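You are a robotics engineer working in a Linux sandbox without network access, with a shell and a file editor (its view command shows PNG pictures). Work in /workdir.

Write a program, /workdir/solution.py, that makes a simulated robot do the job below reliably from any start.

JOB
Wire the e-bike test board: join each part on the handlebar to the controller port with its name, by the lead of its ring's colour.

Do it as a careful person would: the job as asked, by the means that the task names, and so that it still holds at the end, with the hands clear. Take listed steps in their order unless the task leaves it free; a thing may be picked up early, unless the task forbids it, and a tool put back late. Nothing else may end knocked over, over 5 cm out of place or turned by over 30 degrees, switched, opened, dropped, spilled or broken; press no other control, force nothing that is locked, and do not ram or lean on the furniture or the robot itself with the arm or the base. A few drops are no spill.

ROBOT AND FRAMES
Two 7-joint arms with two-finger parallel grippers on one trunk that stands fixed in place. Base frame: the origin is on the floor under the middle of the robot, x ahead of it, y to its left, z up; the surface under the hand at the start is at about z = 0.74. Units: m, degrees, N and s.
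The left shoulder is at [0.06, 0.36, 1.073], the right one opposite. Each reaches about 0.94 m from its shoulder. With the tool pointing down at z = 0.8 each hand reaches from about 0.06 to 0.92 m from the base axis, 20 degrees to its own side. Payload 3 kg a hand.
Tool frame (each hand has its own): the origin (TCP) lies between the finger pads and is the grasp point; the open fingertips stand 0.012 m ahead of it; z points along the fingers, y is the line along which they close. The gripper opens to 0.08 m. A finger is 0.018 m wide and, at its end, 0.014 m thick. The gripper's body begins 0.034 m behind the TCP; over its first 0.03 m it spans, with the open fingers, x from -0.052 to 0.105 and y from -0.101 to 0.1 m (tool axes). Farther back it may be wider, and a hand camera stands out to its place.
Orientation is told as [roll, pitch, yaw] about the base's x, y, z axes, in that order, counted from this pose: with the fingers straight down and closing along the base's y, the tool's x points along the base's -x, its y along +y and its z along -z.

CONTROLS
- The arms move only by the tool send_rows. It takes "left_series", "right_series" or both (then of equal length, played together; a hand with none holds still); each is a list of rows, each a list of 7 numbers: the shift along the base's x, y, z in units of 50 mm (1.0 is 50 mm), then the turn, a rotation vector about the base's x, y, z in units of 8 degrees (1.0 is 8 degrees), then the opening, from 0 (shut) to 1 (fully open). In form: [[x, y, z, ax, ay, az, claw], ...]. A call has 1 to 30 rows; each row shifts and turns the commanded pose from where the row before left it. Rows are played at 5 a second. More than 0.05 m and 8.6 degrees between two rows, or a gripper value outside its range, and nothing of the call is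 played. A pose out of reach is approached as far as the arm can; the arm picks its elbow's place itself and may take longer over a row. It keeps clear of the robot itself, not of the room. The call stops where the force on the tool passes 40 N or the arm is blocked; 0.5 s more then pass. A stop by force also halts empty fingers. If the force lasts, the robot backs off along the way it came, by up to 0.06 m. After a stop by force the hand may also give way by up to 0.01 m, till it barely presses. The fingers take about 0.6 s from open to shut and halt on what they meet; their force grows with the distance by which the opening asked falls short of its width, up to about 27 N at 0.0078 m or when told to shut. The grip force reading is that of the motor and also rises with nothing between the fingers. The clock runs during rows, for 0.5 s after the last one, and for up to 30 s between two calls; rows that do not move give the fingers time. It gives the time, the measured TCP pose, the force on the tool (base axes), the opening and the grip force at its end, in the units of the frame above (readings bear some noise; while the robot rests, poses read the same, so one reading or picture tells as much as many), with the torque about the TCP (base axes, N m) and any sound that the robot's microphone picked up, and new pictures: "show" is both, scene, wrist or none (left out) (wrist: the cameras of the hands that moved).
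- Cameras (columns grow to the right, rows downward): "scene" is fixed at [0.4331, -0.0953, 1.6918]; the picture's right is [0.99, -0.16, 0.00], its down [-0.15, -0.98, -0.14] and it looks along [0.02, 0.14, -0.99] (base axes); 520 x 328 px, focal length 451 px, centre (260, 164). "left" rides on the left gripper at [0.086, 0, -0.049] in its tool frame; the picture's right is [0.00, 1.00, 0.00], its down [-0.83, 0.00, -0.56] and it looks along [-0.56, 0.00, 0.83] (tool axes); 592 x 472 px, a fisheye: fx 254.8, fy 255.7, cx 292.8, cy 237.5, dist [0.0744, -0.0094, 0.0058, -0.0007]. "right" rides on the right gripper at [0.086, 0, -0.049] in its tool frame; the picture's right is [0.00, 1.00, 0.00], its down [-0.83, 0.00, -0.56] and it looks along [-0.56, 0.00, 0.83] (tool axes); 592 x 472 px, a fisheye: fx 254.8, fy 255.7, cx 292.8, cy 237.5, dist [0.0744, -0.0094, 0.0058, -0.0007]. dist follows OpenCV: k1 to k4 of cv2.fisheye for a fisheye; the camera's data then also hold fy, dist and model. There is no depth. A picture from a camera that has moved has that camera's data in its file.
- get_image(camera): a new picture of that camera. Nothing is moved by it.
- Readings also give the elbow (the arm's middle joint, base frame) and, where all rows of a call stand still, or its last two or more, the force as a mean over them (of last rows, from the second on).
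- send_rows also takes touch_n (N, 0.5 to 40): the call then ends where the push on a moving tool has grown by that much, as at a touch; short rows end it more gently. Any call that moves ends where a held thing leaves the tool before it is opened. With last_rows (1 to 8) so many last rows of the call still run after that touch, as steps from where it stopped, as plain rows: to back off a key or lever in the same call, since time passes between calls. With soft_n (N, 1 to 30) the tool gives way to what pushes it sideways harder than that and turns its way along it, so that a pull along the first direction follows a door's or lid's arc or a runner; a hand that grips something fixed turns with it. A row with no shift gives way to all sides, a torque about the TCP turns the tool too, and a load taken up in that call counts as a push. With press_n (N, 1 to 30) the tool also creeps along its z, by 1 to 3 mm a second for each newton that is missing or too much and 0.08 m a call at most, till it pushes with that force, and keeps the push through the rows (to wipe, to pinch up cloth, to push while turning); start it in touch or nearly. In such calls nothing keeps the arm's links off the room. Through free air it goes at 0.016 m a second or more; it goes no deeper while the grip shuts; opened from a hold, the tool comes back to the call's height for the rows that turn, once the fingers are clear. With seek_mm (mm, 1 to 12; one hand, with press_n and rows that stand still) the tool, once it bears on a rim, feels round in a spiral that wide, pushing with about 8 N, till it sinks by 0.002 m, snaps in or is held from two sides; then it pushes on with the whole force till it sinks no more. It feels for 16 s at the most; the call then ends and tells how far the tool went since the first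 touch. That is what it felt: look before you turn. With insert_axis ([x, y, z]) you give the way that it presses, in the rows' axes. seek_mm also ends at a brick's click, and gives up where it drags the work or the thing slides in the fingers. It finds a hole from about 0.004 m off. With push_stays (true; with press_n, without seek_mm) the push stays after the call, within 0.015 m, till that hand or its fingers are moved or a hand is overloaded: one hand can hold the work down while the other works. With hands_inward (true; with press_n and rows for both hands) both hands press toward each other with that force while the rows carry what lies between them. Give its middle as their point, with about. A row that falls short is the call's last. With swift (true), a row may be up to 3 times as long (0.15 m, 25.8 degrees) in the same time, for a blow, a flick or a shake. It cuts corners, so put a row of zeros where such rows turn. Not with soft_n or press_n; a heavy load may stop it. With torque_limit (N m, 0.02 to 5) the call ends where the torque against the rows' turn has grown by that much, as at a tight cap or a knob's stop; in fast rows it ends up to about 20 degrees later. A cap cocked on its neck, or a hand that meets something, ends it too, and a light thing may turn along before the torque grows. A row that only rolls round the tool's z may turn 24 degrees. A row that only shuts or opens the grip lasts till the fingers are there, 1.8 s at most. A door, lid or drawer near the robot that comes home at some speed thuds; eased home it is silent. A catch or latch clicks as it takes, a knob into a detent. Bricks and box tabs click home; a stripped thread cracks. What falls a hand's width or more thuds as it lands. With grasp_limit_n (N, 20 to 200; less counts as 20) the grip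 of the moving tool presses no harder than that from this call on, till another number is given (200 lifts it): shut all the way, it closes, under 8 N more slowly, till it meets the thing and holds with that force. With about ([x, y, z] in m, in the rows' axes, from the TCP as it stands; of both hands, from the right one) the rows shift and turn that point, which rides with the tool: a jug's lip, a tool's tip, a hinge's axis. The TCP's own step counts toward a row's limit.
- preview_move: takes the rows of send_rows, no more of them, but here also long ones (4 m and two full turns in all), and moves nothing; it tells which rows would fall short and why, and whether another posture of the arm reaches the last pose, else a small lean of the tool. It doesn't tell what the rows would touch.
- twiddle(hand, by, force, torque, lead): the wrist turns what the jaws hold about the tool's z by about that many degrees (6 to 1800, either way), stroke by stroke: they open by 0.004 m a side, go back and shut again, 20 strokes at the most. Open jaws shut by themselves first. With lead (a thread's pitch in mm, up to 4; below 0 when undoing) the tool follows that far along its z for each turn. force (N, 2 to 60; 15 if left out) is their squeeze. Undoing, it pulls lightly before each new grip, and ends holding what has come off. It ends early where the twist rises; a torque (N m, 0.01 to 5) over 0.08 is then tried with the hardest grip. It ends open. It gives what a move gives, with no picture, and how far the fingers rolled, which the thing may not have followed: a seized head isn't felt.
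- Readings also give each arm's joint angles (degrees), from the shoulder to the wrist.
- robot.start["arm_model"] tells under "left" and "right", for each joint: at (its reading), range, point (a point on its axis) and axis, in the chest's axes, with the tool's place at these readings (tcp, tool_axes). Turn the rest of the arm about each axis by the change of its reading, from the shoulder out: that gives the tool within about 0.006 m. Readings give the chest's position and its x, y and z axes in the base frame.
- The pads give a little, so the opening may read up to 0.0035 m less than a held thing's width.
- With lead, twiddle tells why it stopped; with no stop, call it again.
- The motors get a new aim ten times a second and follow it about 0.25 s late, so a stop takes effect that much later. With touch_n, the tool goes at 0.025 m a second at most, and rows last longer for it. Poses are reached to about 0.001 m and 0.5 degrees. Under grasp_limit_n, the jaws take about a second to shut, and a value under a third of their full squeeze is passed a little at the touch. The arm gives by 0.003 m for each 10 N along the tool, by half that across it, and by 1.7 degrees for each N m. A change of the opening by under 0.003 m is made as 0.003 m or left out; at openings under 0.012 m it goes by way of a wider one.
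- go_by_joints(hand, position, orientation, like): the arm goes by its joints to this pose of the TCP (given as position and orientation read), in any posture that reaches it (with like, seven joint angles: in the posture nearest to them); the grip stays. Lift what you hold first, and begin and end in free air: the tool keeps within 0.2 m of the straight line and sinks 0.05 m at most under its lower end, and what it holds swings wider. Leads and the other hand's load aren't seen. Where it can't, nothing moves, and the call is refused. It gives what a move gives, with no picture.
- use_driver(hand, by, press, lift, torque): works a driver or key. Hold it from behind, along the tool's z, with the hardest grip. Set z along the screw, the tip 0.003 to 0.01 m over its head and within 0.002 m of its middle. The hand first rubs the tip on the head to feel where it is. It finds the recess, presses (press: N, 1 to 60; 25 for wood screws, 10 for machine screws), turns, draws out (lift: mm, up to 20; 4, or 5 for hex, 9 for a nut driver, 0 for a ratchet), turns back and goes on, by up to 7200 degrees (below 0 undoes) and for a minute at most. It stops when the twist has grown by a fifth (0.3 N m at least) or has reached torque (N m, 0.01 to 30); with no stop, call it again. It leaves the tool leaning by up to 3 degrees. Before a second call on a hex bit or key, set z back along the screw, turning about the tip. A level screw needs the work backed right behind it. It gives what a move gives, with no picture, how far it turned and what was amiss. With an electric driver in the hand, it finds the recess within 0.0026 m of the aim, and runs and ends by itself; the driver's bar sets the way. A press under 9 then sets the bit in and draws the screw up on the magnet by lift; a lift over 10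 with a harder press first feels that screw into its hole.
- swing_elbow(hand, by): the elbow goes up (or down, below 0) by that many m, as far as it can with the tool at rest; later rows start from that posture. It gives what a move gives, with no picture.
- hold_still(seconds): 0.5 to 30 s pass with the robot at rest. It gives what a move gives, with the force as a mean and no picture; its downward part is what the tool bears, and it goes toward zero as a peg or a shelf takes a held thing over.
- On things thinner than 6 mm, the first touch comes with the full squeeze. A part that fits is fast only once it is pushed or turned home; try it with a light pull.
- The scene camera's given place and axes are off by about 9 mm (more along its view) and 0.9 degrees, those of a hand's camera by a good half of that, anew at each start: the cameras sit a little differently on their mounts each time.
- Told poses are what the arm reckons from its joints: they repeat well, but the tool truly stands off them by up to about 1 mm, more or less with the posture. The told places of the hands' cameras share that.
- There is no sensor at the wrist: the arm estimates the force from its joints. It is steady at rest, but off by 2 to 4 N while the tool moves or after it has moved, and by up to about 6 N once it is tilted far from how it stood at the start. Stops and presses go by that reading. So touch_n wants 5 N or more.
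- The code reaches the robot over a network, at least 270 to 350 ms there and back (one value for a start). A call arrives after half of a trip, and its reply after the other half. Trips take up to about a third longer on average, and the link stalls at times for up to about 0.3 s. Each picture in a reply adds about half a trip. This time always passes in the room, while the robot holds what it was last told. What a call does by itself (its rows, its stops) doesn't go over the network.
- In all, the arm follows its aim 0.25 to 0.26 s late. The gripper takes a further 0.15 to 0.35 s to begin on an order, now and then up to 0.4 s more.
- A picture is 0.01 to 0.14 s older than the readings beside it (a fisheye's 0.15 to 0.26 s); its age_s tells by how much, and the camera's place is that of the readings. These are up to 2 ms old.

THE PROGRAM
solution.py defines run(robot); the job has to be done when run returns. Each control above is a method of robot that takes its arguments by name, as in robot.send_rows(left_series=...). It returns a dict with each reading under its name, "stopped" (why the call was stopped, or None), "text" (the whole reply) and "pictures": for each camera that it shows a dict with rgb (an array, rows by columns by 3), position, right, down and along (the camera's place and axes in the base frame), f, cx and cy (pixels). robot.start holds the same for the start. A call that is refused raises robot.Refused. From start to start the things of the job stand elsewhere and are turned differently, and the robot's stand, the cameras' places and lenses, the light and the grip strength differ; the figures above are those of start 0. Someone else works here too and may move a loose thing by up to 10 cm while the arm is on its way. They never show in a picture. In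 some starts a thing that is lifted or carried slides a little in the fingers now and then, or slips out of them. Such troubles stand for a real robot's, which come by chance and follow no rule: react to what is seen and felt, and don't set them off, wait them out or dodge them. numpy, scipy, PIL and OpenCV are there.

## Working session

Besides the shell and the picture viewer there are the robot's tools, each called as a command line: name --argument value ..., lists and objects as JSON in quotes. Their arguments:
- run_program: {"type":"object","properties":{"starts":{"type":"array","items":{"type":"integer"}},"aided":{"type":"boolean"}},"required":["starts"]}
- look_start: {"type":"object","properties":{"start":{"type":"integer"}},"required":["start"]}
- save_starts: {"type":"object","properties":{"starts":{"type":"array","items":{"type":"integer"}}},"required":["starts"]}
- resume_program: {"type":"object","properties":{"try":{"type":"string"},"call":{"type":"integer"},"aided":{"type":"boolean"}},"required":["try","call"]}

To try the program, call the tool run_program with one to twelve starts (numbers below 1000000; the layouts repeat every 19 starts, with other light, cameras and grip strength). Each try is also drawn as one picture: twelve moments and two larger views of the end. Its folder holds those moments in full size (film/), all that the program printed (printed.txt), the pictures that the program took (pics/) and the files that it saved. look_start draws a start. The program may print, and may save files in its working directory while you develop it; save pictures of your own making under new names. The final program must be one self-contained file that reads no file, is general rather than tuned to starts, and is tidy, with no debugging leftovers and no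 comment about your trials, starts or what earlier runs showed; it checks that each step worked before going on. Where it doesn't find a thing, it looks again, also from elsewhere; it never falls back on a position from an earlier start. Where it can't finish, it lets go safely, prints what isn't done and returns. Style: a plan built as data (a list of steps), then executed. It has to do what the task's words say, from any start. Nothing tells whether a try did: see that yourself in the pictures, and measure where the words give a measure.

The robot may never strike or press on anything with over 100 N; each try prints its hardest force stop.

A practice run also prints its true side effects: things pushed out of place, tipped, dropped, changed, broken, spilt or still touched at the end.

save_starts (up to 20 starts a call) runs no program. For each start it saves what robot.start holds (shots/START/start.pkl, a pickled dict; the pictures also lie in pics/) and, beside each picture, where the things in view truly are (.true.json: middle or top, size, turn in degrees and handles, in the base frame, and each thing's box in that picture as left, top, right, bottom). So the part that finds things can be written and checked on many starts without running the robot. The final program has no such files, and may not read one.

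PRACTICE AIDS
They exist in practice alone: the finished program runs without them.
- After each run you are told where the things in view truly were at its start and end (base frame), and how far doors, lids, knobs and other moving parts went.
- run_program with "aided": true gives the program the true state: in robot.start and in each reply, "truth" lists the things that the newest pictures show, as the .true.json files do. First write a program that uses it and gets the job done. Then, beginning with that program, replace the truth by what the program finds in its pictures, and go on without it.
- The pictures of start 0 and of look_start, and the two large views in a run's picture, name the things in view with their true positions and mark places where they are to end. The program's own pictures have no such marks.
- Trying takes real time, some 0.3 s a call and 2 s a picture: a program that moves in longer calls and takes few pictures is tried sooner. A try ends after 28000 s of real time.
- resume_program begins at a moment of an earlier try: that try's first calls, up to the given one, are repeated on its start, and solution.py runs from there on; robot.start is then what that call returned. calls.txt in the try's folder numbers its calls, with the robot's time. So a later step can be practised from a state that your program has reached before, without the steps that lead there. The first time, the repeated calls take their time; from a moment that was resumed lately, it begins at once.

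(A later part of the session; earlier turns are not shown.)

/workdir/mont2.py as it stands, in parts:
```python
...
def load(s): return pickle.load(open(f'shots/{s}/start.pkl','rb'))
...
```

```bash
cd /workdir && cat ba0.py && cat t_coarse.py && cat showlog.py && ls runs runs/006_start0 shots/0 shots/0/pics
```

```text
import pickle,numpy as np,cv2
from geo import *
from showlog import mont
from scipy.optimize import least_squares
from scipy.spatial.transform import Rotation as Rot
L=pickle.load(open('runs/002_start0/log.pkl','rb'))
P=[l['pic'] for l in L if l['cam']=='right']
def corr(pic,c):
    M=np.array([pic['right'],pic['down'],pic['along']]); q=dict(pic)
    q['position']=pic['position']+c[:3]@M
    M2=Rot.from_rotvec(c[3:6]).as_matrix().T@M
    q['right'],q['down'],q['along']=M2
    if len(c)>6: q['f']=pic['f']*(1+c[6]); q['fy']=pic['fy']*(1+c[6])
    if len(c)>7: q['cx']=pic['cx']+c[7]*100; q['cy']=pic['cy']+c[8]*100
    return q
X=np.array([(0.3695+0.04*(i-2))*U+0.435*N+0.785*Z for i in range(5)]+[(0.3695+0.095*(i-2))*U+0.489*N+0.84*Z for i in range(5)])
res=0.00025
g=np.arange(-0.016,0.016,res); A,B=np.meshgrid(g,g); Rr=np.hypot(A,B)
def detect(pic,x,k):
    px=project(pic,x)
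    if not(5<px[0]<587 and 5<px[1]<467): return None
    G=np.arange(-0.024,0.024,res); AA,BB=np.meshgrid(G,G)
    m=project(pic,x+AA[...,None]*U+BB[...,None]*Z).astype(np.float32)
    im=cv2.remap(pic['rgb'],m[...,0],m[...,1],cv2.INTER_CUBIC).astype(np.float32)
    if k<5:
        f=im.mean(2); n=24; t=np.clip((Rr-0.003)/0.0012,-1,1)[64-n:64+n+1,64-n:64+n+1]
    else:
        f=im.max(2)-im.min(2); n=56; t=np.clip((0.002-abs(Rr-0.0095))/0.001,-1,1)[64-n:64+n+1,64-n:64+n+1]
    s=cv2.matchTemplate(f,t.astype(np.float32),cv2.TM_CCOEFF_NORMED)
    _,v,_,(j,i)=cv2.minMaxLoc(s)
    if v<0.8 or i in(0,s.shape[0]-1) or j in (0,s.shape[1]-1): return None
    dj=0.5*(s[i,j-1]-s[i,j+1])/(s[i,j-1]-2*s[i,j]+s[i,j+1]); di=0.5*(s[i-1,j]-s[i+1,j])/(s[i-1,j]-2*s[i,j]+s[i+1,j])
    return project(pic,x+(G[j+n]+dj*res)*U+(G[i+n]+di*res)*Z),v
for NP in (6,6,7,9):
    c=np.zeros(NP) if 'c' not in globals() else np.r_[c,np.zeros(NP-len(c))]
    obs=[]
    for i,p in enumerate(P):
        for k in range(10):
            d=detect(corr(p,c),X[k],k)
            if d is not None: obs.append((i,k,d[0],d[1]))
    def r(v):
        Q=[corr(p,v[:NP]) for p in P]; Y=v[NP:].reshape(-1,3)
        return np.concatenate([project(Q[i],Y[k])-px for i,k,px,_ in obs])
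    s=least_squares(r,np.r_[c,X.ravel()],loss='soft_l1',f_scale=0.5,x_scale=0.01)
    c=s.x[:NP]; X=s.x[NP:].reshape(-1,3); e=r(s.x).reshape(-1,2)
    cov=np.linalg.inv(s.jac.T@s.jac)*e.var()
    print(len(obs),'rms',e.std(0),'c mm',c[:3]*1e3,'deg',np.degrees(c[3:6]),c[6:],'sd',np.sqrt(np.diag(cov))[:NP]*1e3)
    print(np.c_[X@U,X@N,X[:,2]].round(4))
    if NP==6: pickle.dump((c,X),open('cal0.pkl','wb'))
    if NP==6:
      for i in range(len(P)):
        ee=np.array([e[j] for j,o in enumerate(obs) if o[0]==i]); print(i,len(ee),ee.mean(0).round(2),ee.std(0).round(2))
import pickle,numpy as np,cv2,json,time
from geo import *
from showlog import mont
def coarse(pic,table=0.74):
    res=0.004
    xs=np.arange(0.1,1.15,res); ys=np.arange(-0.65,0.65,res)
    X,Y=np.meshgrid(xs,ys)
    def layer(z):
        m=project(pic,np.stack([X,Y,np.full_like(X,z)],-1)).astype(np.float32)
        im=cv2.remap(pic['rgb'],m[...,0],m[...,1],cv2.INTER_LINEAR,borderValue=(90,90,90)).astype(np.float32)+1
        return im
    med=np.median(pic['rgb'].max(2))
    a=layer(table+0.066); b=layer(table+0.121)
    blue=lambda im: im[...,2]/im.max(2)
    pale=np.clip((blue(a)-0.7)/0.1,0,1)*np.clip(a.max(2)/med-0.4,0,1)
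    dark=np.clip((0.8-b.max(2)/med)/0.3,0,1)
    g=np.arange(-65,66)*res; A,B=np.meshgrid(g,g)
    best=(-9,)
    for yaw in np.radians(np.arange(0,360,3)):
        n=A*np.cos(yaw)+B*np.sin(yaw); u=A*np.sin(yaw)-B*np.cos(yaw)
        top=(abs(u)<0.103)&(n>0.002)&(n<0.048)
        rim=(abs(u)<0.16)&(n>-0.06)&(n<0.048)&~((abs(u)<0.112)&(n>-0.025))
        parts=(abs(u)<0.22)&(abs((u+0.0475)%0.095-0.0475)<0.027)&(n>0.054)&(n<0.092)
        off=(abs(u)<0.22)&((abs(n-0.15)<0.02)|(abs(n+0.03)<0.02))
        k1=(top/top.sum()-rim/rim.sum()).astype(np.float32); k2=(parts/parts.sum()-off/off.sum()).astype(np.float32)
        s=np.minimum(cv2.filter2D(pale,-1,k1),0.9)+cv2.filter2D(dark,-1,k2)
        _,v,_,(j,i)=cv2.minMaxLoc(s)
        if v>best[0]: best=(v,xs[j],ys[i],np.degrees(yaw))
    return best
if __name__=='__main__':
    ims=[]; out={}
    for s in range(19):
        d=pickle.load(open(f'shots/{s}/start.pkl','rb')); pic=d['pictures']['scene']
        t=time.time(); b=coarse(pic); print(s,np.round(b,3),round(time.time()-t,1)); out[s]=b
        yaw=np.radians(b[3]); n=np.array([np.cos(yaw),np.sin(yaw),0]); u=np.array([np.sin(yaw),-np.cos(yaw),0]); O=np.array([b[1],b[2],0])
        im=rectify(pic,O+0.746*Z,u,n,(-0.27,0.33),(-0.24,0.1),0.0014).copy()
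        cv2.putText(im,str(s),(5,20),0,0.7,(255,255,0),2); ims.append(im)
    cv2.imwrite('v/m.png',mont(ims,4)[:,:,::-1]); pickle.dump(out,open('coarse.pkl','wb'))
import pickle,sys,cv2,numpy as np
def mont(ims,cols,scale=1.):
    ims=[cv2.resize(i,None,fx=scale,fy=scale,interpolation=cv2.INTER_CUBIC) for i in ims]
    h=max(i.shape[0] for i in ims); w=max(i.shape[1] for i in ims)
    ims=[np.pad(i,((0,h-i.shape[0]),(0,w-i.shape[1]),(0,0))) for i in ims]
    while len(ims)%cols: ims.append(np.zeros_like(ims[0]))
    return np.vstack([np.hstack(ims[i:i+cols]) for i in range(0,len(ims),cols)])
if __name__=='__main__':
    L=pickle.load(open(sys.argv[1],'rb')); idx=[int(x) for x in sys.argv[2].split(',')]
    ims=[]
    for i in idx:
        im=L[i]['pic']['rgb']
        im=(im[::-1,::-1] if L[i]['cam']!='scene' else im).copy()
        cv2.putText(im,f"{i} {L[i]['tag']}",(5,20),0,0.6,(255,255,0),2); ims.append(im)
    cv2.imwrite('v/m.png',mont(ims,int(sys.argv[3]),float(sys.argv[4]))[:,:,::-1])
runs:
002_start0
003_start0
004_start0
005_start0
006_start0

runs/006_start0:
calls.txt
film
film.png
log.pkl
pics
printed.txt
solution.py

shots/0:
pics
start.pkl

shots/0/pics:
000_left.json
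000_left.png
000_left.true.json
000_right.json
000_right.png
000_right.true.json
000_scene.json
000_scene.png
000_scene.true.json
```

```bash
cd /workdir && python t_coarse.py | head -20; cp v/m.png v/all19.png; python - <<'E'
import pickle
L=pickle.load(open('runs/006_start0/log.pkl','rb'))
for i,l in enumerate(L): print(i,l['tag'],l['cam'],end=' | ')
E
cat runs/006_start0/printed.txt
```

```text
0 [1.632e+00 5.720e-01 3.800e-02 4.500e+01] 2.1
1 [ 1.718  0.532  0.098 45.   ] 2.0
2 [ 1.597  0.576  0.058 48.   ] 1.9
3 [ 1.6    0.636  0.062 48.   ] 2.0
4 [ 1.735  0.64   0.05  42.   ] 1.9
5 [ 1.773  0.54   0.094 45.   ] 2.1
6 [ 1.732  0.524  0.082 45.   ] 1.8
7 [ 1.715  0.728  0.046 45.   ] 2.0
8 [ 1.769  0.556  0.078 45.   ] 2.1
9 [ 1.519  0.568  0.046 45.   ] 2.0
10 [1.748e+00 6.480e-01 4.200e-02 4.500e+01] 1.7
11 [ 1.64   0.576  0.066 45.   ] 1.7
12 [ 1.675  0.588  0.05  45.   ] 1.9
13 [ 1.701  0.6    0.062 45.   ] 1.8
14 [ 1.664  0.58   0.062 45.   ] 1.7
15 [ 1.672e+00  6.320e-01 -2.000e-03  4.800e+01] 1.9
16 [ 1.759  0.536  0.09  45.   ] 1.6
17 [1.673e+00 6.040e-01 2.200e-02 4.500e+01] 1.9
18 [1.762e+00 6.040e-01 1.400e-02 4.500e+01] 1.8
0 s0 right | 1 s0 right | 2 s0 right | 3 hover right | 4 hang scene | 5 hang right | 6 turned scene | 7 laid scene | 8 held right | 9 front right | 10 in right | 11 s1 right | 12 s1 right | 13 s1 right | 14 hover right | 15 held right | 16 front right | 17 in right | 18 s2 right | 19 s2 right | 20 s2 right | 21 hover right | 22 hang scene | 23 hang right | 24 turned scene | 25 laid scene | 26 held right | 27 front right | 28 in right | 29 s3 right | 30 s3 right | 31 s3 right | 32 hover right | 33 held right | 34 front right | 35 in right | 36 s4 right | 37 s4 right | 38 s4 right | 39 press right | 40 drag right | 41 drag right | 42 s5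 right | down t 19.5 [0.1434, -0.1837, 0.7553] err [0.6 0.5 0.1] [-0.2, -20.0, -49.9] F [-0.8 -1.3  0.6] w 0.0197 []
shut t 21.3 [0.1435, -0.1839, 0.7553] err [0.7 0.3 0.1] [-0.2, -20.0, -49.9] F [-0.9 -1.2  0.5] w 0.0118 []
pulled t 26.3 [0.4205, -0.12, 1.0696] err [ 0.5  0.  -0.4] [0.0, -20.0, -45.2] F [ 2.  -1.7  0.4] w 0.0118 []
    green [([0.3172, -0.1202, 0.764], 49.0, 6), ([0.4233, -0.1202, 1.061], -135.0, 90)]
    green [([0.3314, -0.1372, 0.761], -149.0, 30), ([0.2981, -0.169, 1.061], 45.0, 90)]
    green [([0.3915, -0.1252, 0.747], -94.0, 90), ([0.1171, -0.1478, 0.881], 20.0, 90)]
front t 44.2 [0.0801, -0.0395, 0.7867] err [ 0.1  0.5 -0.6] [-0.2, -20.1, 45.1] F [-1.9 -1.9  0.7] w 0.0118 []
    green [([0.3363, -0.1435, 0.747], -121.0, 90), ([0.081, -0.0368, 0.778], -45.0, 90)]
near t 46.4 [0.079, -0.0291, 0.7868] err [-0.1  0.7 -0.7] [-0.2, -20.1, 45.1] F [-0.7 -2.3  1. ] w 0.0118 []
seek t 51.5 [0.0798, -0.0156, 0.7886] err [ 0.7 14.2  1.1] [0.1, -17.5, 44.9] F [ -1.4 -11.3   4.3] w 0.0118 ['the right tool went since the first touch: [0.0052, 0.0052, 0.0013]', 'heard: snap', 'stopped in row 2 (right hand): it sank and bears again, or is held from two sides; the commanded pose is now the measured one']
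   want [ 0.0791 -0.0168  0.7875]
    green [([0.3363, -0.1421, 0.747], -121.0, 90), ([0.0803, -0.0134, 0.78], -45.0, 90)]
open t 53.7 [0.0797, -0.0155, 0.7886] err [-0.1  0.1  0. ] [0.1, -17.5, 44.9] F [-1.2 -2.1  2.3] w 0.0197 []
away t 56.1 [0.08, -0.0653, 0.9081] err [ 0.2  0.3 -0.5] [0.0, -20.0, 44.9] F [ 0.4 -0.4 -0.7] w 0.0197 []
    green [([0.3363, -0.1421, 0.747], -121.0, 90), ([0.0803, -0.0134, 0.78], -45.0, 90)]
down t 71.8 [0.3328, -0.1429, 0.755] err [ 0.4  0.2 -0.2] [-0.1, -20.1, -30.8] F [-2.3 -1.2  1.8] w 0.0199 []
shut t 73.5 [0.3328, -0.1429, 0.7551] err [ 0.4  0.2 -0.1] [-0.1, -20.1, -30.8] F [-2.2 -1.1  1.7] w 0.012 []
front t 80.9 [0.0006, 0.0122, 0.8417] err [ 0.6 -0.1 -0.6] [-0.1, -20.2, 44.9] F [-1.4 -0.8  2. ] w 0.012 []
    green [([0.0011, 0.0148, 0.833], -45.0, 91), ([0.0803, -0.0134, 0.78], -45.0, 90)]
near t 83.0 [0.0022, 0.0223, 0.8416] err [ 0.7 -0.4 -0.9] [-0.1, -20.2, 44.9] F [-1.4 -2.   0.9] w 0.012 []
seek t 87.5 [0.0005, 0.0361, 0.8434] err [-1.  13.4  0.9] [0.6, -18.2, 45.2] F [ -1.9 -10.2   2.3] w 0.012 ['the right tool went since the first touch: [0.006, 0.0059, 0.0006]', 'heard: snap', 'stopped in row 2 (right hand): it sank and bears again, or is held from two sides; the commanded pose is now the measured one']
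   want [0.0015 0.0357 0.8425]
    green [([0.0011, 0.0389, 0.835], -45.0, 90), ([0.0803, -0.0134, 0.78], -45.0, 90)]
open t 89.9 [0.0005, 0.0361, 0.8434] err [0. 0. 0.] [0.6, -18.2, 45.2] F [-1.4 -2.4  2.1] w 0.0199 []
away t 92.4 [-0.0002, -0.0136, 0.9627] err [-0.7  0.3 -0.7] [0.0, -19.8, 44.9] F [-2.3 -0.8  1.5] w 0.0199 []
    green [([0.0011, 0.0389, 0.835], -45.0, 90), ([0.0803, -0.0134, 0.78], -45.0, 90)]
STOP stopped in row 10 (right hand): the force on the tool changed by as much as was asked; the commanded pose now lies on the row's line, as far along as the tool got
down t 109.0 [0.1532, -0.1159, 0.758] err [0. 0. 0.] [0.0, -20.0, -45.0] F [-0.4 -1.7  1.5] w 0.0197 ["stopped in row 10 (right hand): the force on the tool changed by as much as was asked; the commanded pose now lies on the row's line, as far along as the tool got"]
shut t 110.7 [0.1532, -0.1165, 0.7578] err [ 0.  -0.6 -0.2] [-0.2, -20.0, -44.9] F [ 0.2 -2.6  2.5] w 0.0118 []
pulled t 115.5 [0.4205, -0.1204, 1.0689] err [ 0.5 -0.4 -1.1] [0.0, -20.1, -44.9] F [-1.  -3.3  1.4] w 0.0118 []
    blue [([0.308, -0.1209, 0.762], 39.0, 22), ([0.4261, -0.1202, 1.058], -135.0, 90)]
    blue [([0.3002, -0.1471, 0.761], -159.0, 30), ([0.2161, -0.1789, 1.058], 44.0, 90)]
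    blue [([0.2776, 0.0127, 0.751], -102.0, 66), ([0.0358, -0.157, 0.877], 20.0, 90)]
front t 133.5 [-0.0003, -0.0404, 0.7858] err [-0.3 -0.4 -1.5] [-0.2, -20.0, 45.3] F [-2.3 -1.4 -0.1] w 0.0118 []
    blue [([0.2712, -0.0955, 0.747], -113.0, 90), ([0.0004, -0.0354, 0.774], -45.0, 90)]
near t 135.4 [-0.0012, -0.0326, 0.7899] err [-0.5 -0.5 -0.7] [-0.2, -20.0, 45.3] F [-1.2 -1.2  0.8] w 0.0118 []
seek t 140.1 [0.0, -0.0164, 0.7904] err [ 0.7 15.7 -0.2] [-0.4, -17.2, 44.8] F [ -0.2 -10.5   2.7] w 0.0118 ['the right tool went since the first touch: [0.0066, 0.0062, 0.0004]', 'heard: snap', 'stopped in row 2 (right hand): it sank and bears again, or is held from two sides; the commanded pose is now the measured one']
   want [-7.000e-04 -1.910e-02  7.906e-01]
    blue [([0.2712, -0.0955, 0.747], -112.0, 90), ([0.0011, -0.0134, 0.78], -45.0, 91)]
open t 142.4 [0.0, -0.0164, 0.7904] err [0. 0. 0.] [-0.4, -17.2, 44.8] F [-1.3 -2.5  0.6] w 0.0197 []
away t 144.8 [0.0002, -0.0665, 0.9105] err [ 0.2 -0.1  0.1] [0.2, -19.8, 45.1] F [-1.5 -1.2  1. ] w 0.0197 []
    blue [([0.2712, -0.0955, 0.747], -112.0, 90), ([0.0011, -0.0134, 0.78], -45.0, 91)]
down t 160.3 [0.2668, -0.0962, 0.7561] err [-0.8  0.8  0.5] [0.0, -28.0, -22.0] F [-0.8 -3.1  0.1] w 0.0199 []
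shut t 162.1 [0.2668, -0.0964, 0.756] err [-0.8  0.6  0.4] [0.0, -28.0, -22.0] F [-0.8 -3.1  0.1] w 0.0118 []
front t 168.8 [0.0947, 0.0127, 0.8423] err [-0.3  0.4  0. ] [0.2, -27.9, 44.9] F [-1.2 -1.4  1.2] w 0.0118 []
    blue [([0.0959, 0.0163, 0.833], -45.0, 90), ([0.0011, -0.0134, 0.78], -45.0, 91)]
near t 170.7 [0.0933, 0.0219, 0.8409] err [-0.5  0.2  0.3] [0.2, -27.9, 44.9] F [-2.8 -3.1  1.8] w 0.0118 []
seek t 177.1 [0.0949, 0.0356, 0.8441] err [ 1.1 13.9  3.5] [0.3, -25.9, 45.0] F [ -1.9 -10.2   1.9] w 0.0118 ['the right tool went since the first touch: [0.0081, 0.0065, 0.004]', 'heard: snap', 'stopped in row 2 (right hand): it sank and bears again, or is held from two sides; the commanded pose is now the measured one']
   want [0.0938 0.0347 0.8406]
    blue [([0.0959, 0.0389, 0.835], -45.0, 90), ([0.0011, -0.0134, 0.78], -45.0, 91)]
open t 179.4 [0.0949, 0.0356, 0.8441] err [0. 0. 0.] [0.3, -25.9, 45.0] F [-1.8 -1.1  0.5] w 0.0197 []
away t 181.9 [0.0949, -0.0141, 0.9636] err [ 0.   0.3 -0.5] [-0.1, -27.8, 45.1] F [-2.3 -0.8  1.7] w 0.0197 []
    blue [([0.0959, 0.0389, 0.835], -45.0, 90), ([0.0011, -0.0134, 0.78], -45.0, 91)]
STOP stopped in row 10 (right hand): the force on the tool changed by as much as was asked; the commanded pose now lies on the row's line, as far along as the tool got
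touch t 197.0 [0.1684, -0.0346, 0.7655] err [0. 0. 0.] [-0.1, -10.0, 45.1] F [ 0.3 -1.3  2.5] w 0.0 ["stopped in row 10 (right hand): the force on the tool changed by as much as was asked; the commanded pose now lies on the row's line, as far along as the tool got"]
pressed t 198.5 [0.1686, -0.0349, 0.7653] err [ 0.2 -0.3  1.8] [-0.1, -10.1, 45.1] F [-1.1 -1.3  5.3] w 0.0 []
STOP stopped in row 3 (right hand): the force on the tool passed its limit at 40 N (the readings are from after the stop); the commanded pose is now the measured one
drag t 199.7 [0.1771, -0.0338, 0.7653] err [0. 0. 0.] [-0.2, -10.0, 45.1] F [-1.5 -0.9  2.4] w 0.0 ['stops so far: 1, the hardest at 40 N', 'stopped in row 3 (right hand): the force on the tool passed its limit at 40 N (the readings are from after the stop); the commanded pose is now the measured one']
    yellow [([-0.1848, -0.0269, 0.747], 44.0, 90), ([0.1701, -0.0354, 0.746], -136.0, 90)]
drag t 203.7 [0.2983, -0.054, 0.7648] err [-0.1  0.6  1.3] [-0.1, -10.1, 45.1] F [-0.1 -0.8  1.4] w 0.0 ['stops so far: 1, the hardest at 40 N']
    yellow [([-0.1848, -0.0269, 0.747], 44.0, 90), ([0.1701, -0.0354, 0.746], -136.0, 90)]
    yellow [([-0.1848, -0.0269, 0.747], 44.0, 90), ([0.1701, -0.0354, 0.746], -136.0, 90)]
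```

View /workdir/v/all19.png

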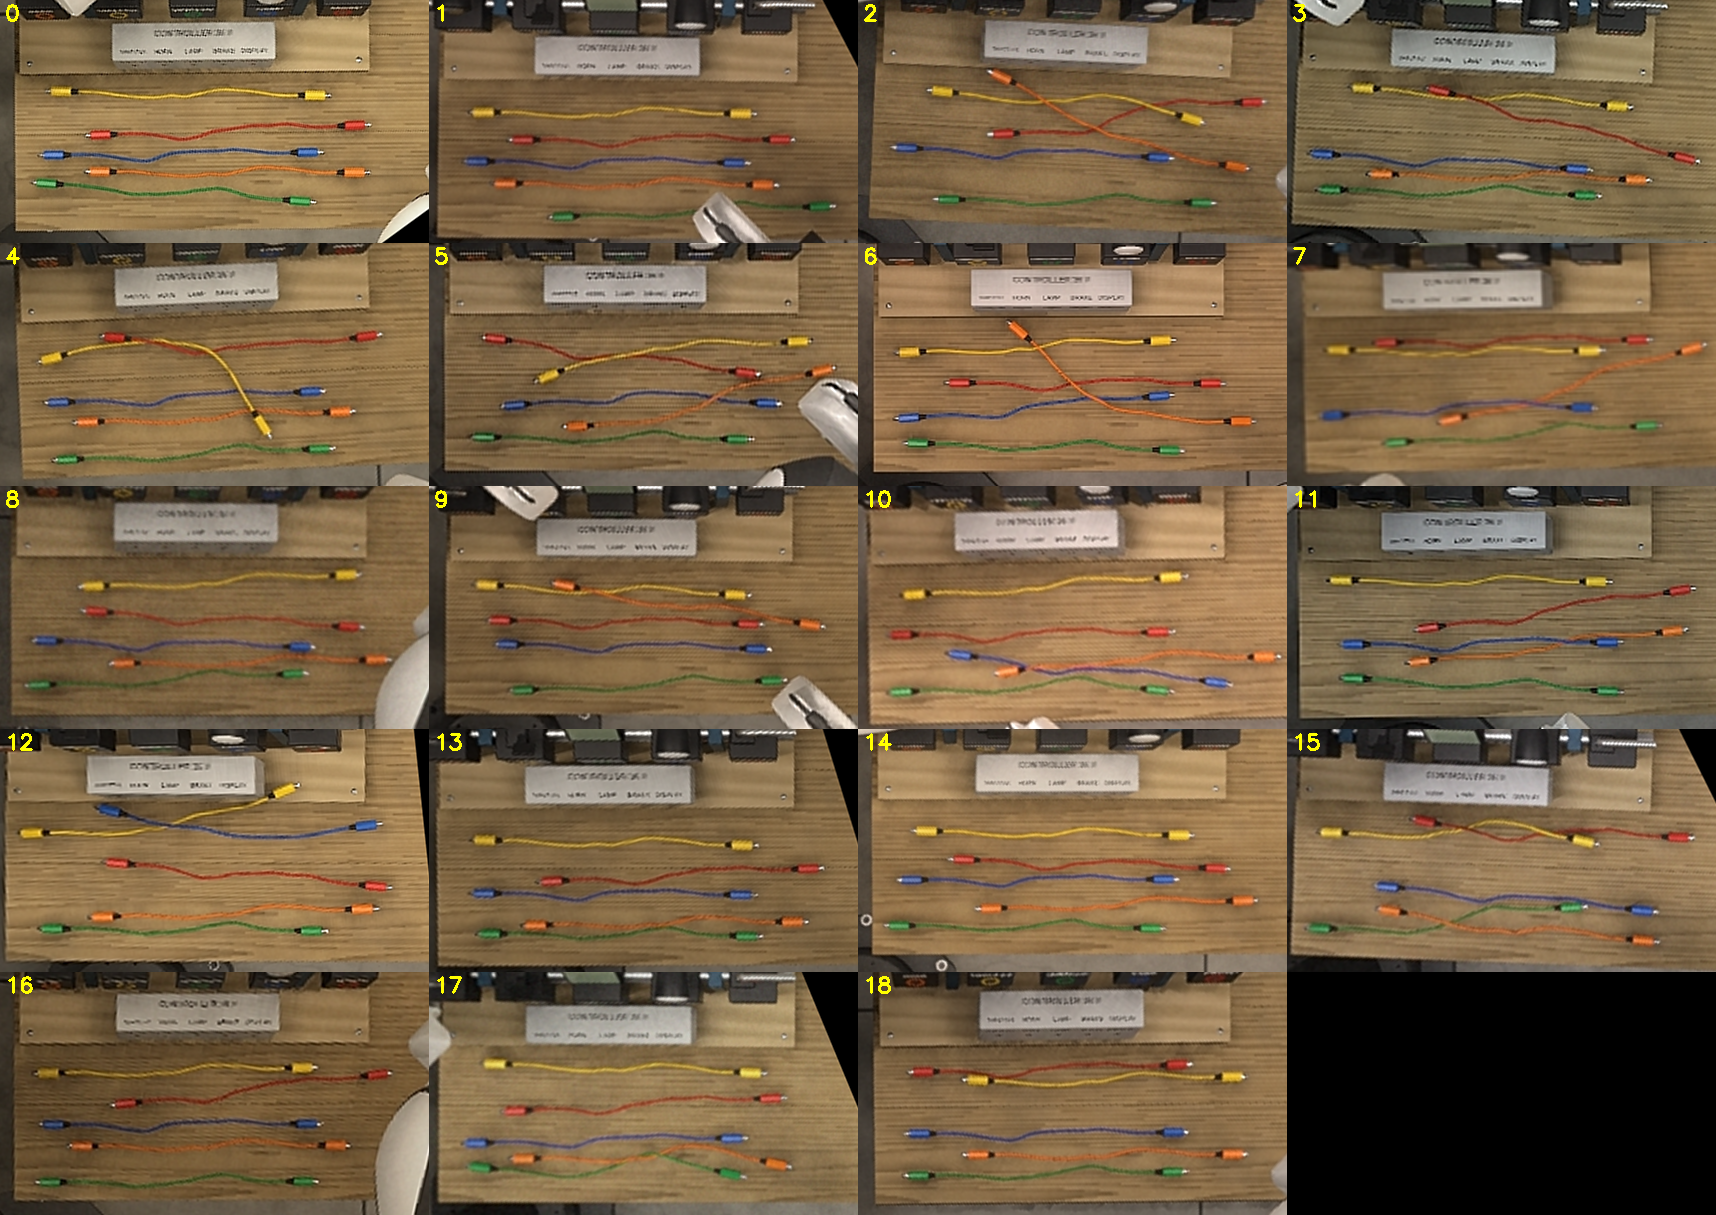

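```bash
cd /workdir && python showlog.py runs/006_start0/log.pkl 0,1,2,3,9,10,16,36,37 3 1.0
```

```text
(no output)
```

View /workdir/v/m.png

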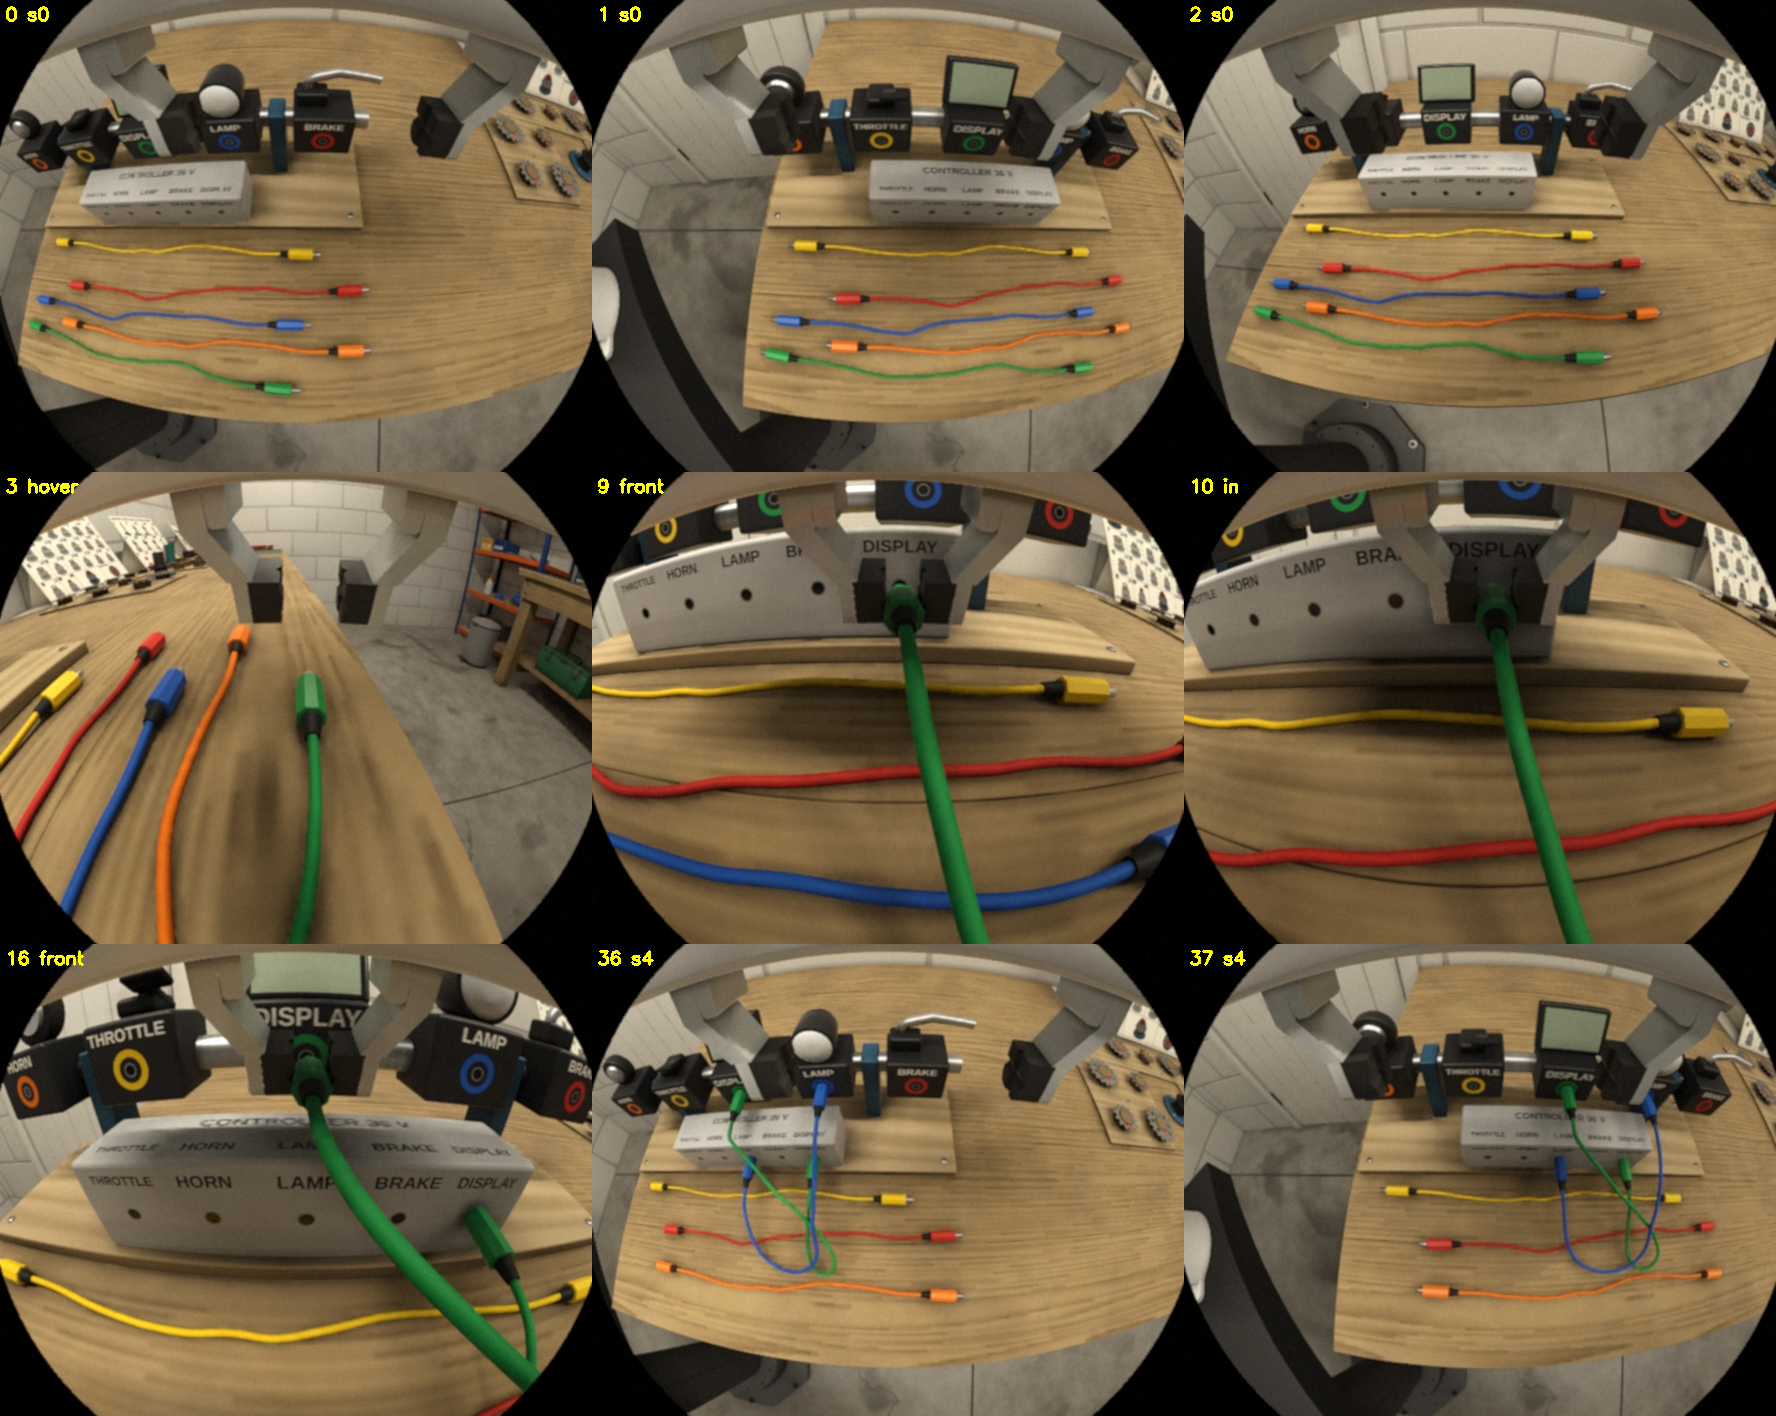

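```bash
cd /workdir && python - <<'E'
import pickle,json,numpy as np
for s in range(19):
    d=pickle.load(open(f'shots/{s}/start.pkl','rb'))
    t=json.load(open(f'shots/{s}/pics/000_scene.true.json'))
    T=t if isinstance(t,list) else t.get('things',t)
    zs=[x['centre'][2] for x in T if 'plug' in x['name']]
    print(s,d['chest position'],np.round(d['right_position'],2),np.round(d['left_position'],2),d['right_orientation'],np.median(zs),{k:np.round(v,3) if k!='dist' else v for k,v in d['pictures']['right'].items() if k in('f','fy','cx','cy')})
print(d['arm_model']['right']); print(d.keys()); print(d['pictures']['right'].keys())
E
grep -n -i preview -r runs/*/printed.txt runs/*/calls.txt | head; grep -l preview runs/*/solution.py
```

```text
0 [0.0001, 0.0001, 1.073] [ 0.62 -0.31  1.04] [0.5  0.22 1.02] [0.0, 0.1, 0.0] 0.746 {'f': np.float64(254.8), 'cx': np.float64(292.8), 'cy': np.float64(237.5), 'fy': np.float64(255.7)}
1 [-0.0, -0.0, 1.0731] [ 0.52 -0.18  1.04] [0.56 0.33 1.06] [0.0, 0.0, 0.0] 0.746 {'f': np.float64(254.8), 'cx': np.float64(292.8), 'cy': np.float64(237.5), 'fy': np.float64(255.7)}
2 [-0.0001, -0.0001, 1.0729] [ 0.56 -0.22  1.1 ] [0.55 0.23 1.12] [0.0, 0.0, 0.0] 0.746 {'f': np.float64(254.8), 'cx': np.float64(292.8), 'cy': np.float64(237.5), 'fy': np.float64(255.7)}
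3 [0.0002, -0.0, 1.0731] [ 0.59 -0.25  1.05] [0.62 0.22 1.07] [0.0, 0.0, 0.0] 0.746 {'f': np.float64(254.8), 'cx': np.float64(292.8), 'cy': np.float64(237.5), 'fy': np.float64(255.7)}
4 [0.0002, 0.0002, 1.0731] [ 0.57 -0.3   1.11] [0.61 0.25 1.02] [0.0, 0.0, 0.0] 0.746 {'f': np.float64(254.8), 'cx': np.float64(292.8), 'cy': np.float64(237.5), 'fy': np.float64(255.7)}
5 [0.0001, 0.0002, 1.0731] [ 0.55 -0.22  1.06] [0.54 0.33 1.04] [0.0, 0.0, 0.0] 0.746 {'f': np.float64(254.8), 'cx': np.float64(292.8), 'cy': np.float64(237.5), 'fy': np.float64(255.7)}
6 [-0.0001, -0.0001, 1.0729] [ 0.59 -0.28  1.06] [0.63 0.28 1.08] [0.0, 0.0, 0.0] 0.746 {'f': np.float64(254.8), 'cx': np.float64(292.8), 'cy': np.float64(237.5), 'fy': np.float64(255.7)}
7 [-0.0001, 0.0, 1.073] [ 0.6  -0.22  1.1 ] [0.52 0.22 1.08] [-0.1, 0.0, 0.0] 0.746 {'f': np.float64(254.8), 'cx': np.float64(292.8), 'cy': np.float64(237.5), 'fy': np.float64(255.7)}
8 [-0.0, -0.0001, 1.0729] [ 0.58 -0.27  1.07] [0.6  0.2  1.12] [0.0, 0.1, -0.1] 0.746 {'f': np.float64(254.8), 'cx': np.float64(292.8), 'cy': np.float64(237.5), 'fy': np.float64(255.7)}
9 [0.0001, 0.0002, 1.0731] [ 0.61 -0.27  1.12] [0.57 0.18 1.09] [0.0, 0.0, -0.1] 0.746 {'f': np.float64(254.8), 'cx': np.float64(292.8), 'cy': np.float64(237.5), 'fy': np.float64(255.7)}
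10 [-0.0002, 0.0001, 1.0731] [ 0.52 -0.28  1.08] [0.49 0.21 1.04] [0.0, 0.0, 0.0] 0.746 {'f': np.float64(254.8), 'cx': np.float64(292.8), 'cy': np.float64(237.5), 'fy': np.float64(255.7)}
11 [0.0001, -0.0001, 1.0731] [ 0.55 -0.3   1.04] [0.51 0.22 1.01] [0.1, -0.1, 0.0] 0.746 {'f': np.float64(254.8), 'cx': np.float64(292.8), 'cy': np.float64(237.5), 'fy': np.float64(255.7)}
12 [-0.0, -0.0001, 1.0732] [ 0.47 -0.25  1.04] [0.46 0.23 1.05] [0.1, -0.3, 0.3] 0.746 {'f': np.float64(254.8), 'cx': np.float64(292.8), 'cy': np.float64(237.5), 'fy': np.float64(255.7)}
13 [0.0001, -0.0, 1.0729] [ 0.57 -0.32  1.07] [0.65 0.22 1.1 ] [0.0, 0.0, -0.1] 0.746 {'f': np.float64(254.8), 'cx': np.float64(292.8), 'cy': np.float64(237.5), 'fy': np.float64(255.7)}
14 [0.0, 0.0, 1.0731] [ 0.64 -0.27  1.12] [0.57 0.27 1.09] [0.0, 0.0, 0.1] 0.746 {'f': np.float64(254.8), 'cx': np.float64(292.8), 'cy': np.float64(237.5), 'fy': np.float64(255.7)}
15 [0.0001, -0.0, 1.073] [ 0.6  -0.3   1.01] [0.52 0.17 1.07] [0.0, 0.0, 0.0] 0.746 {'f': np.float64(254.8), 'cx': np.float64(292.8), 'cy': np.float64(237.5), 'fy': np.float64(255.7)}
16 [0.0001, 0.0002, 1.073] [ 0.59 -0.17  1.12] [0.6  0.28 1.12] [0.0, 0.0, 0.0] 0.746 {'f': np.float64(254.8), 'cx': np.float64(292.8), 'cy': np.float64(237.5), 'fy': np.float64(255.7)}
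17 [-0.0, -0.0001, 1.0731] [ 0.56 -0.28  1.1 ] [0.56 0.17 1.05] [0.0, 0.0, 0.0] 0.746 {'f': np.float64(254.8), 'cx': np.float64(292.8), 'cy': np.float64(237.5), 'fy': np.float64(255.7)}
18 [0.0, 0.0, 1.073] [ 0.55 -0.32  1.08] [0.54 0.2  1.11] [0.1, -0.1, -0.1] 0.746 {'f': np.float64(254.8), 'cx': np.float64(292.8), 'cy': np.float64(237.5), 'fy': np.float64(255.7)}
{'at': [0.25, -10.32, 4.28, 128.52, 0.97, 61.71, 4.07], 'range': [[-164.0, 164.0], [-99.0, 99.0], [-164.0, 164.0], [6.0, 174.0], [-164.0, 164.0], [-33.0, 179.0], [-209.0, 119.0]], 'point': [[0.06, -0.36, 0.0], [0.06, -0.36, 0.0], [0.0034, -0.3602, 0.3109], [0.0843, -0.3537, 0.3256], [0.4606, -0.3258, 0.2167], [0.4606, -0.3258, 0.2167], [0.5485, -0.3195, 0.1098]], 'axis': [[0.0, 0.0, 1.0], [-0.0043, 1.0, 0.0], [-0.1792, -0.0008, 0.9838], [-0.0778, 0.9969, -0.0134], [0.8789, 0.0622, -0.4729], [-0.0698, 0.9976, 0.0015], [0.0012, 0.0015, -1.0]], 'slides': [False, False, False, False, False, False, False], 'tcp': [0.5486, -0.3194, 0.0098], 'tool_axes': [[-1.0, 0.0012, -0.0012], [0.0012, 1.0, 0.0015], [0.0012, 0.0015, -1.0]]}
dict_keys(['stopped', 'text', 't', 'left_position', 'left_orientation', 'left_ft_force', 'left_torque', 'left_gripper_width', 'left_gripper_force', 'left_joint angles', 'left_elbow', 'right_position', 'right_orientation', 'right_ft_force', 'right_torque', 'right_gripper_width', 'right_gripper_force', 'right_joint angles', 'right_elbow', 'chest position', 'chest axes', 'pictures', 'arm_model'])
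dict_keys(['position', 'right', 'down', 'along', 'f', 'cx', 'cy', 'fy', 'dist', 'model', 'age_s', 'rgb'])
```

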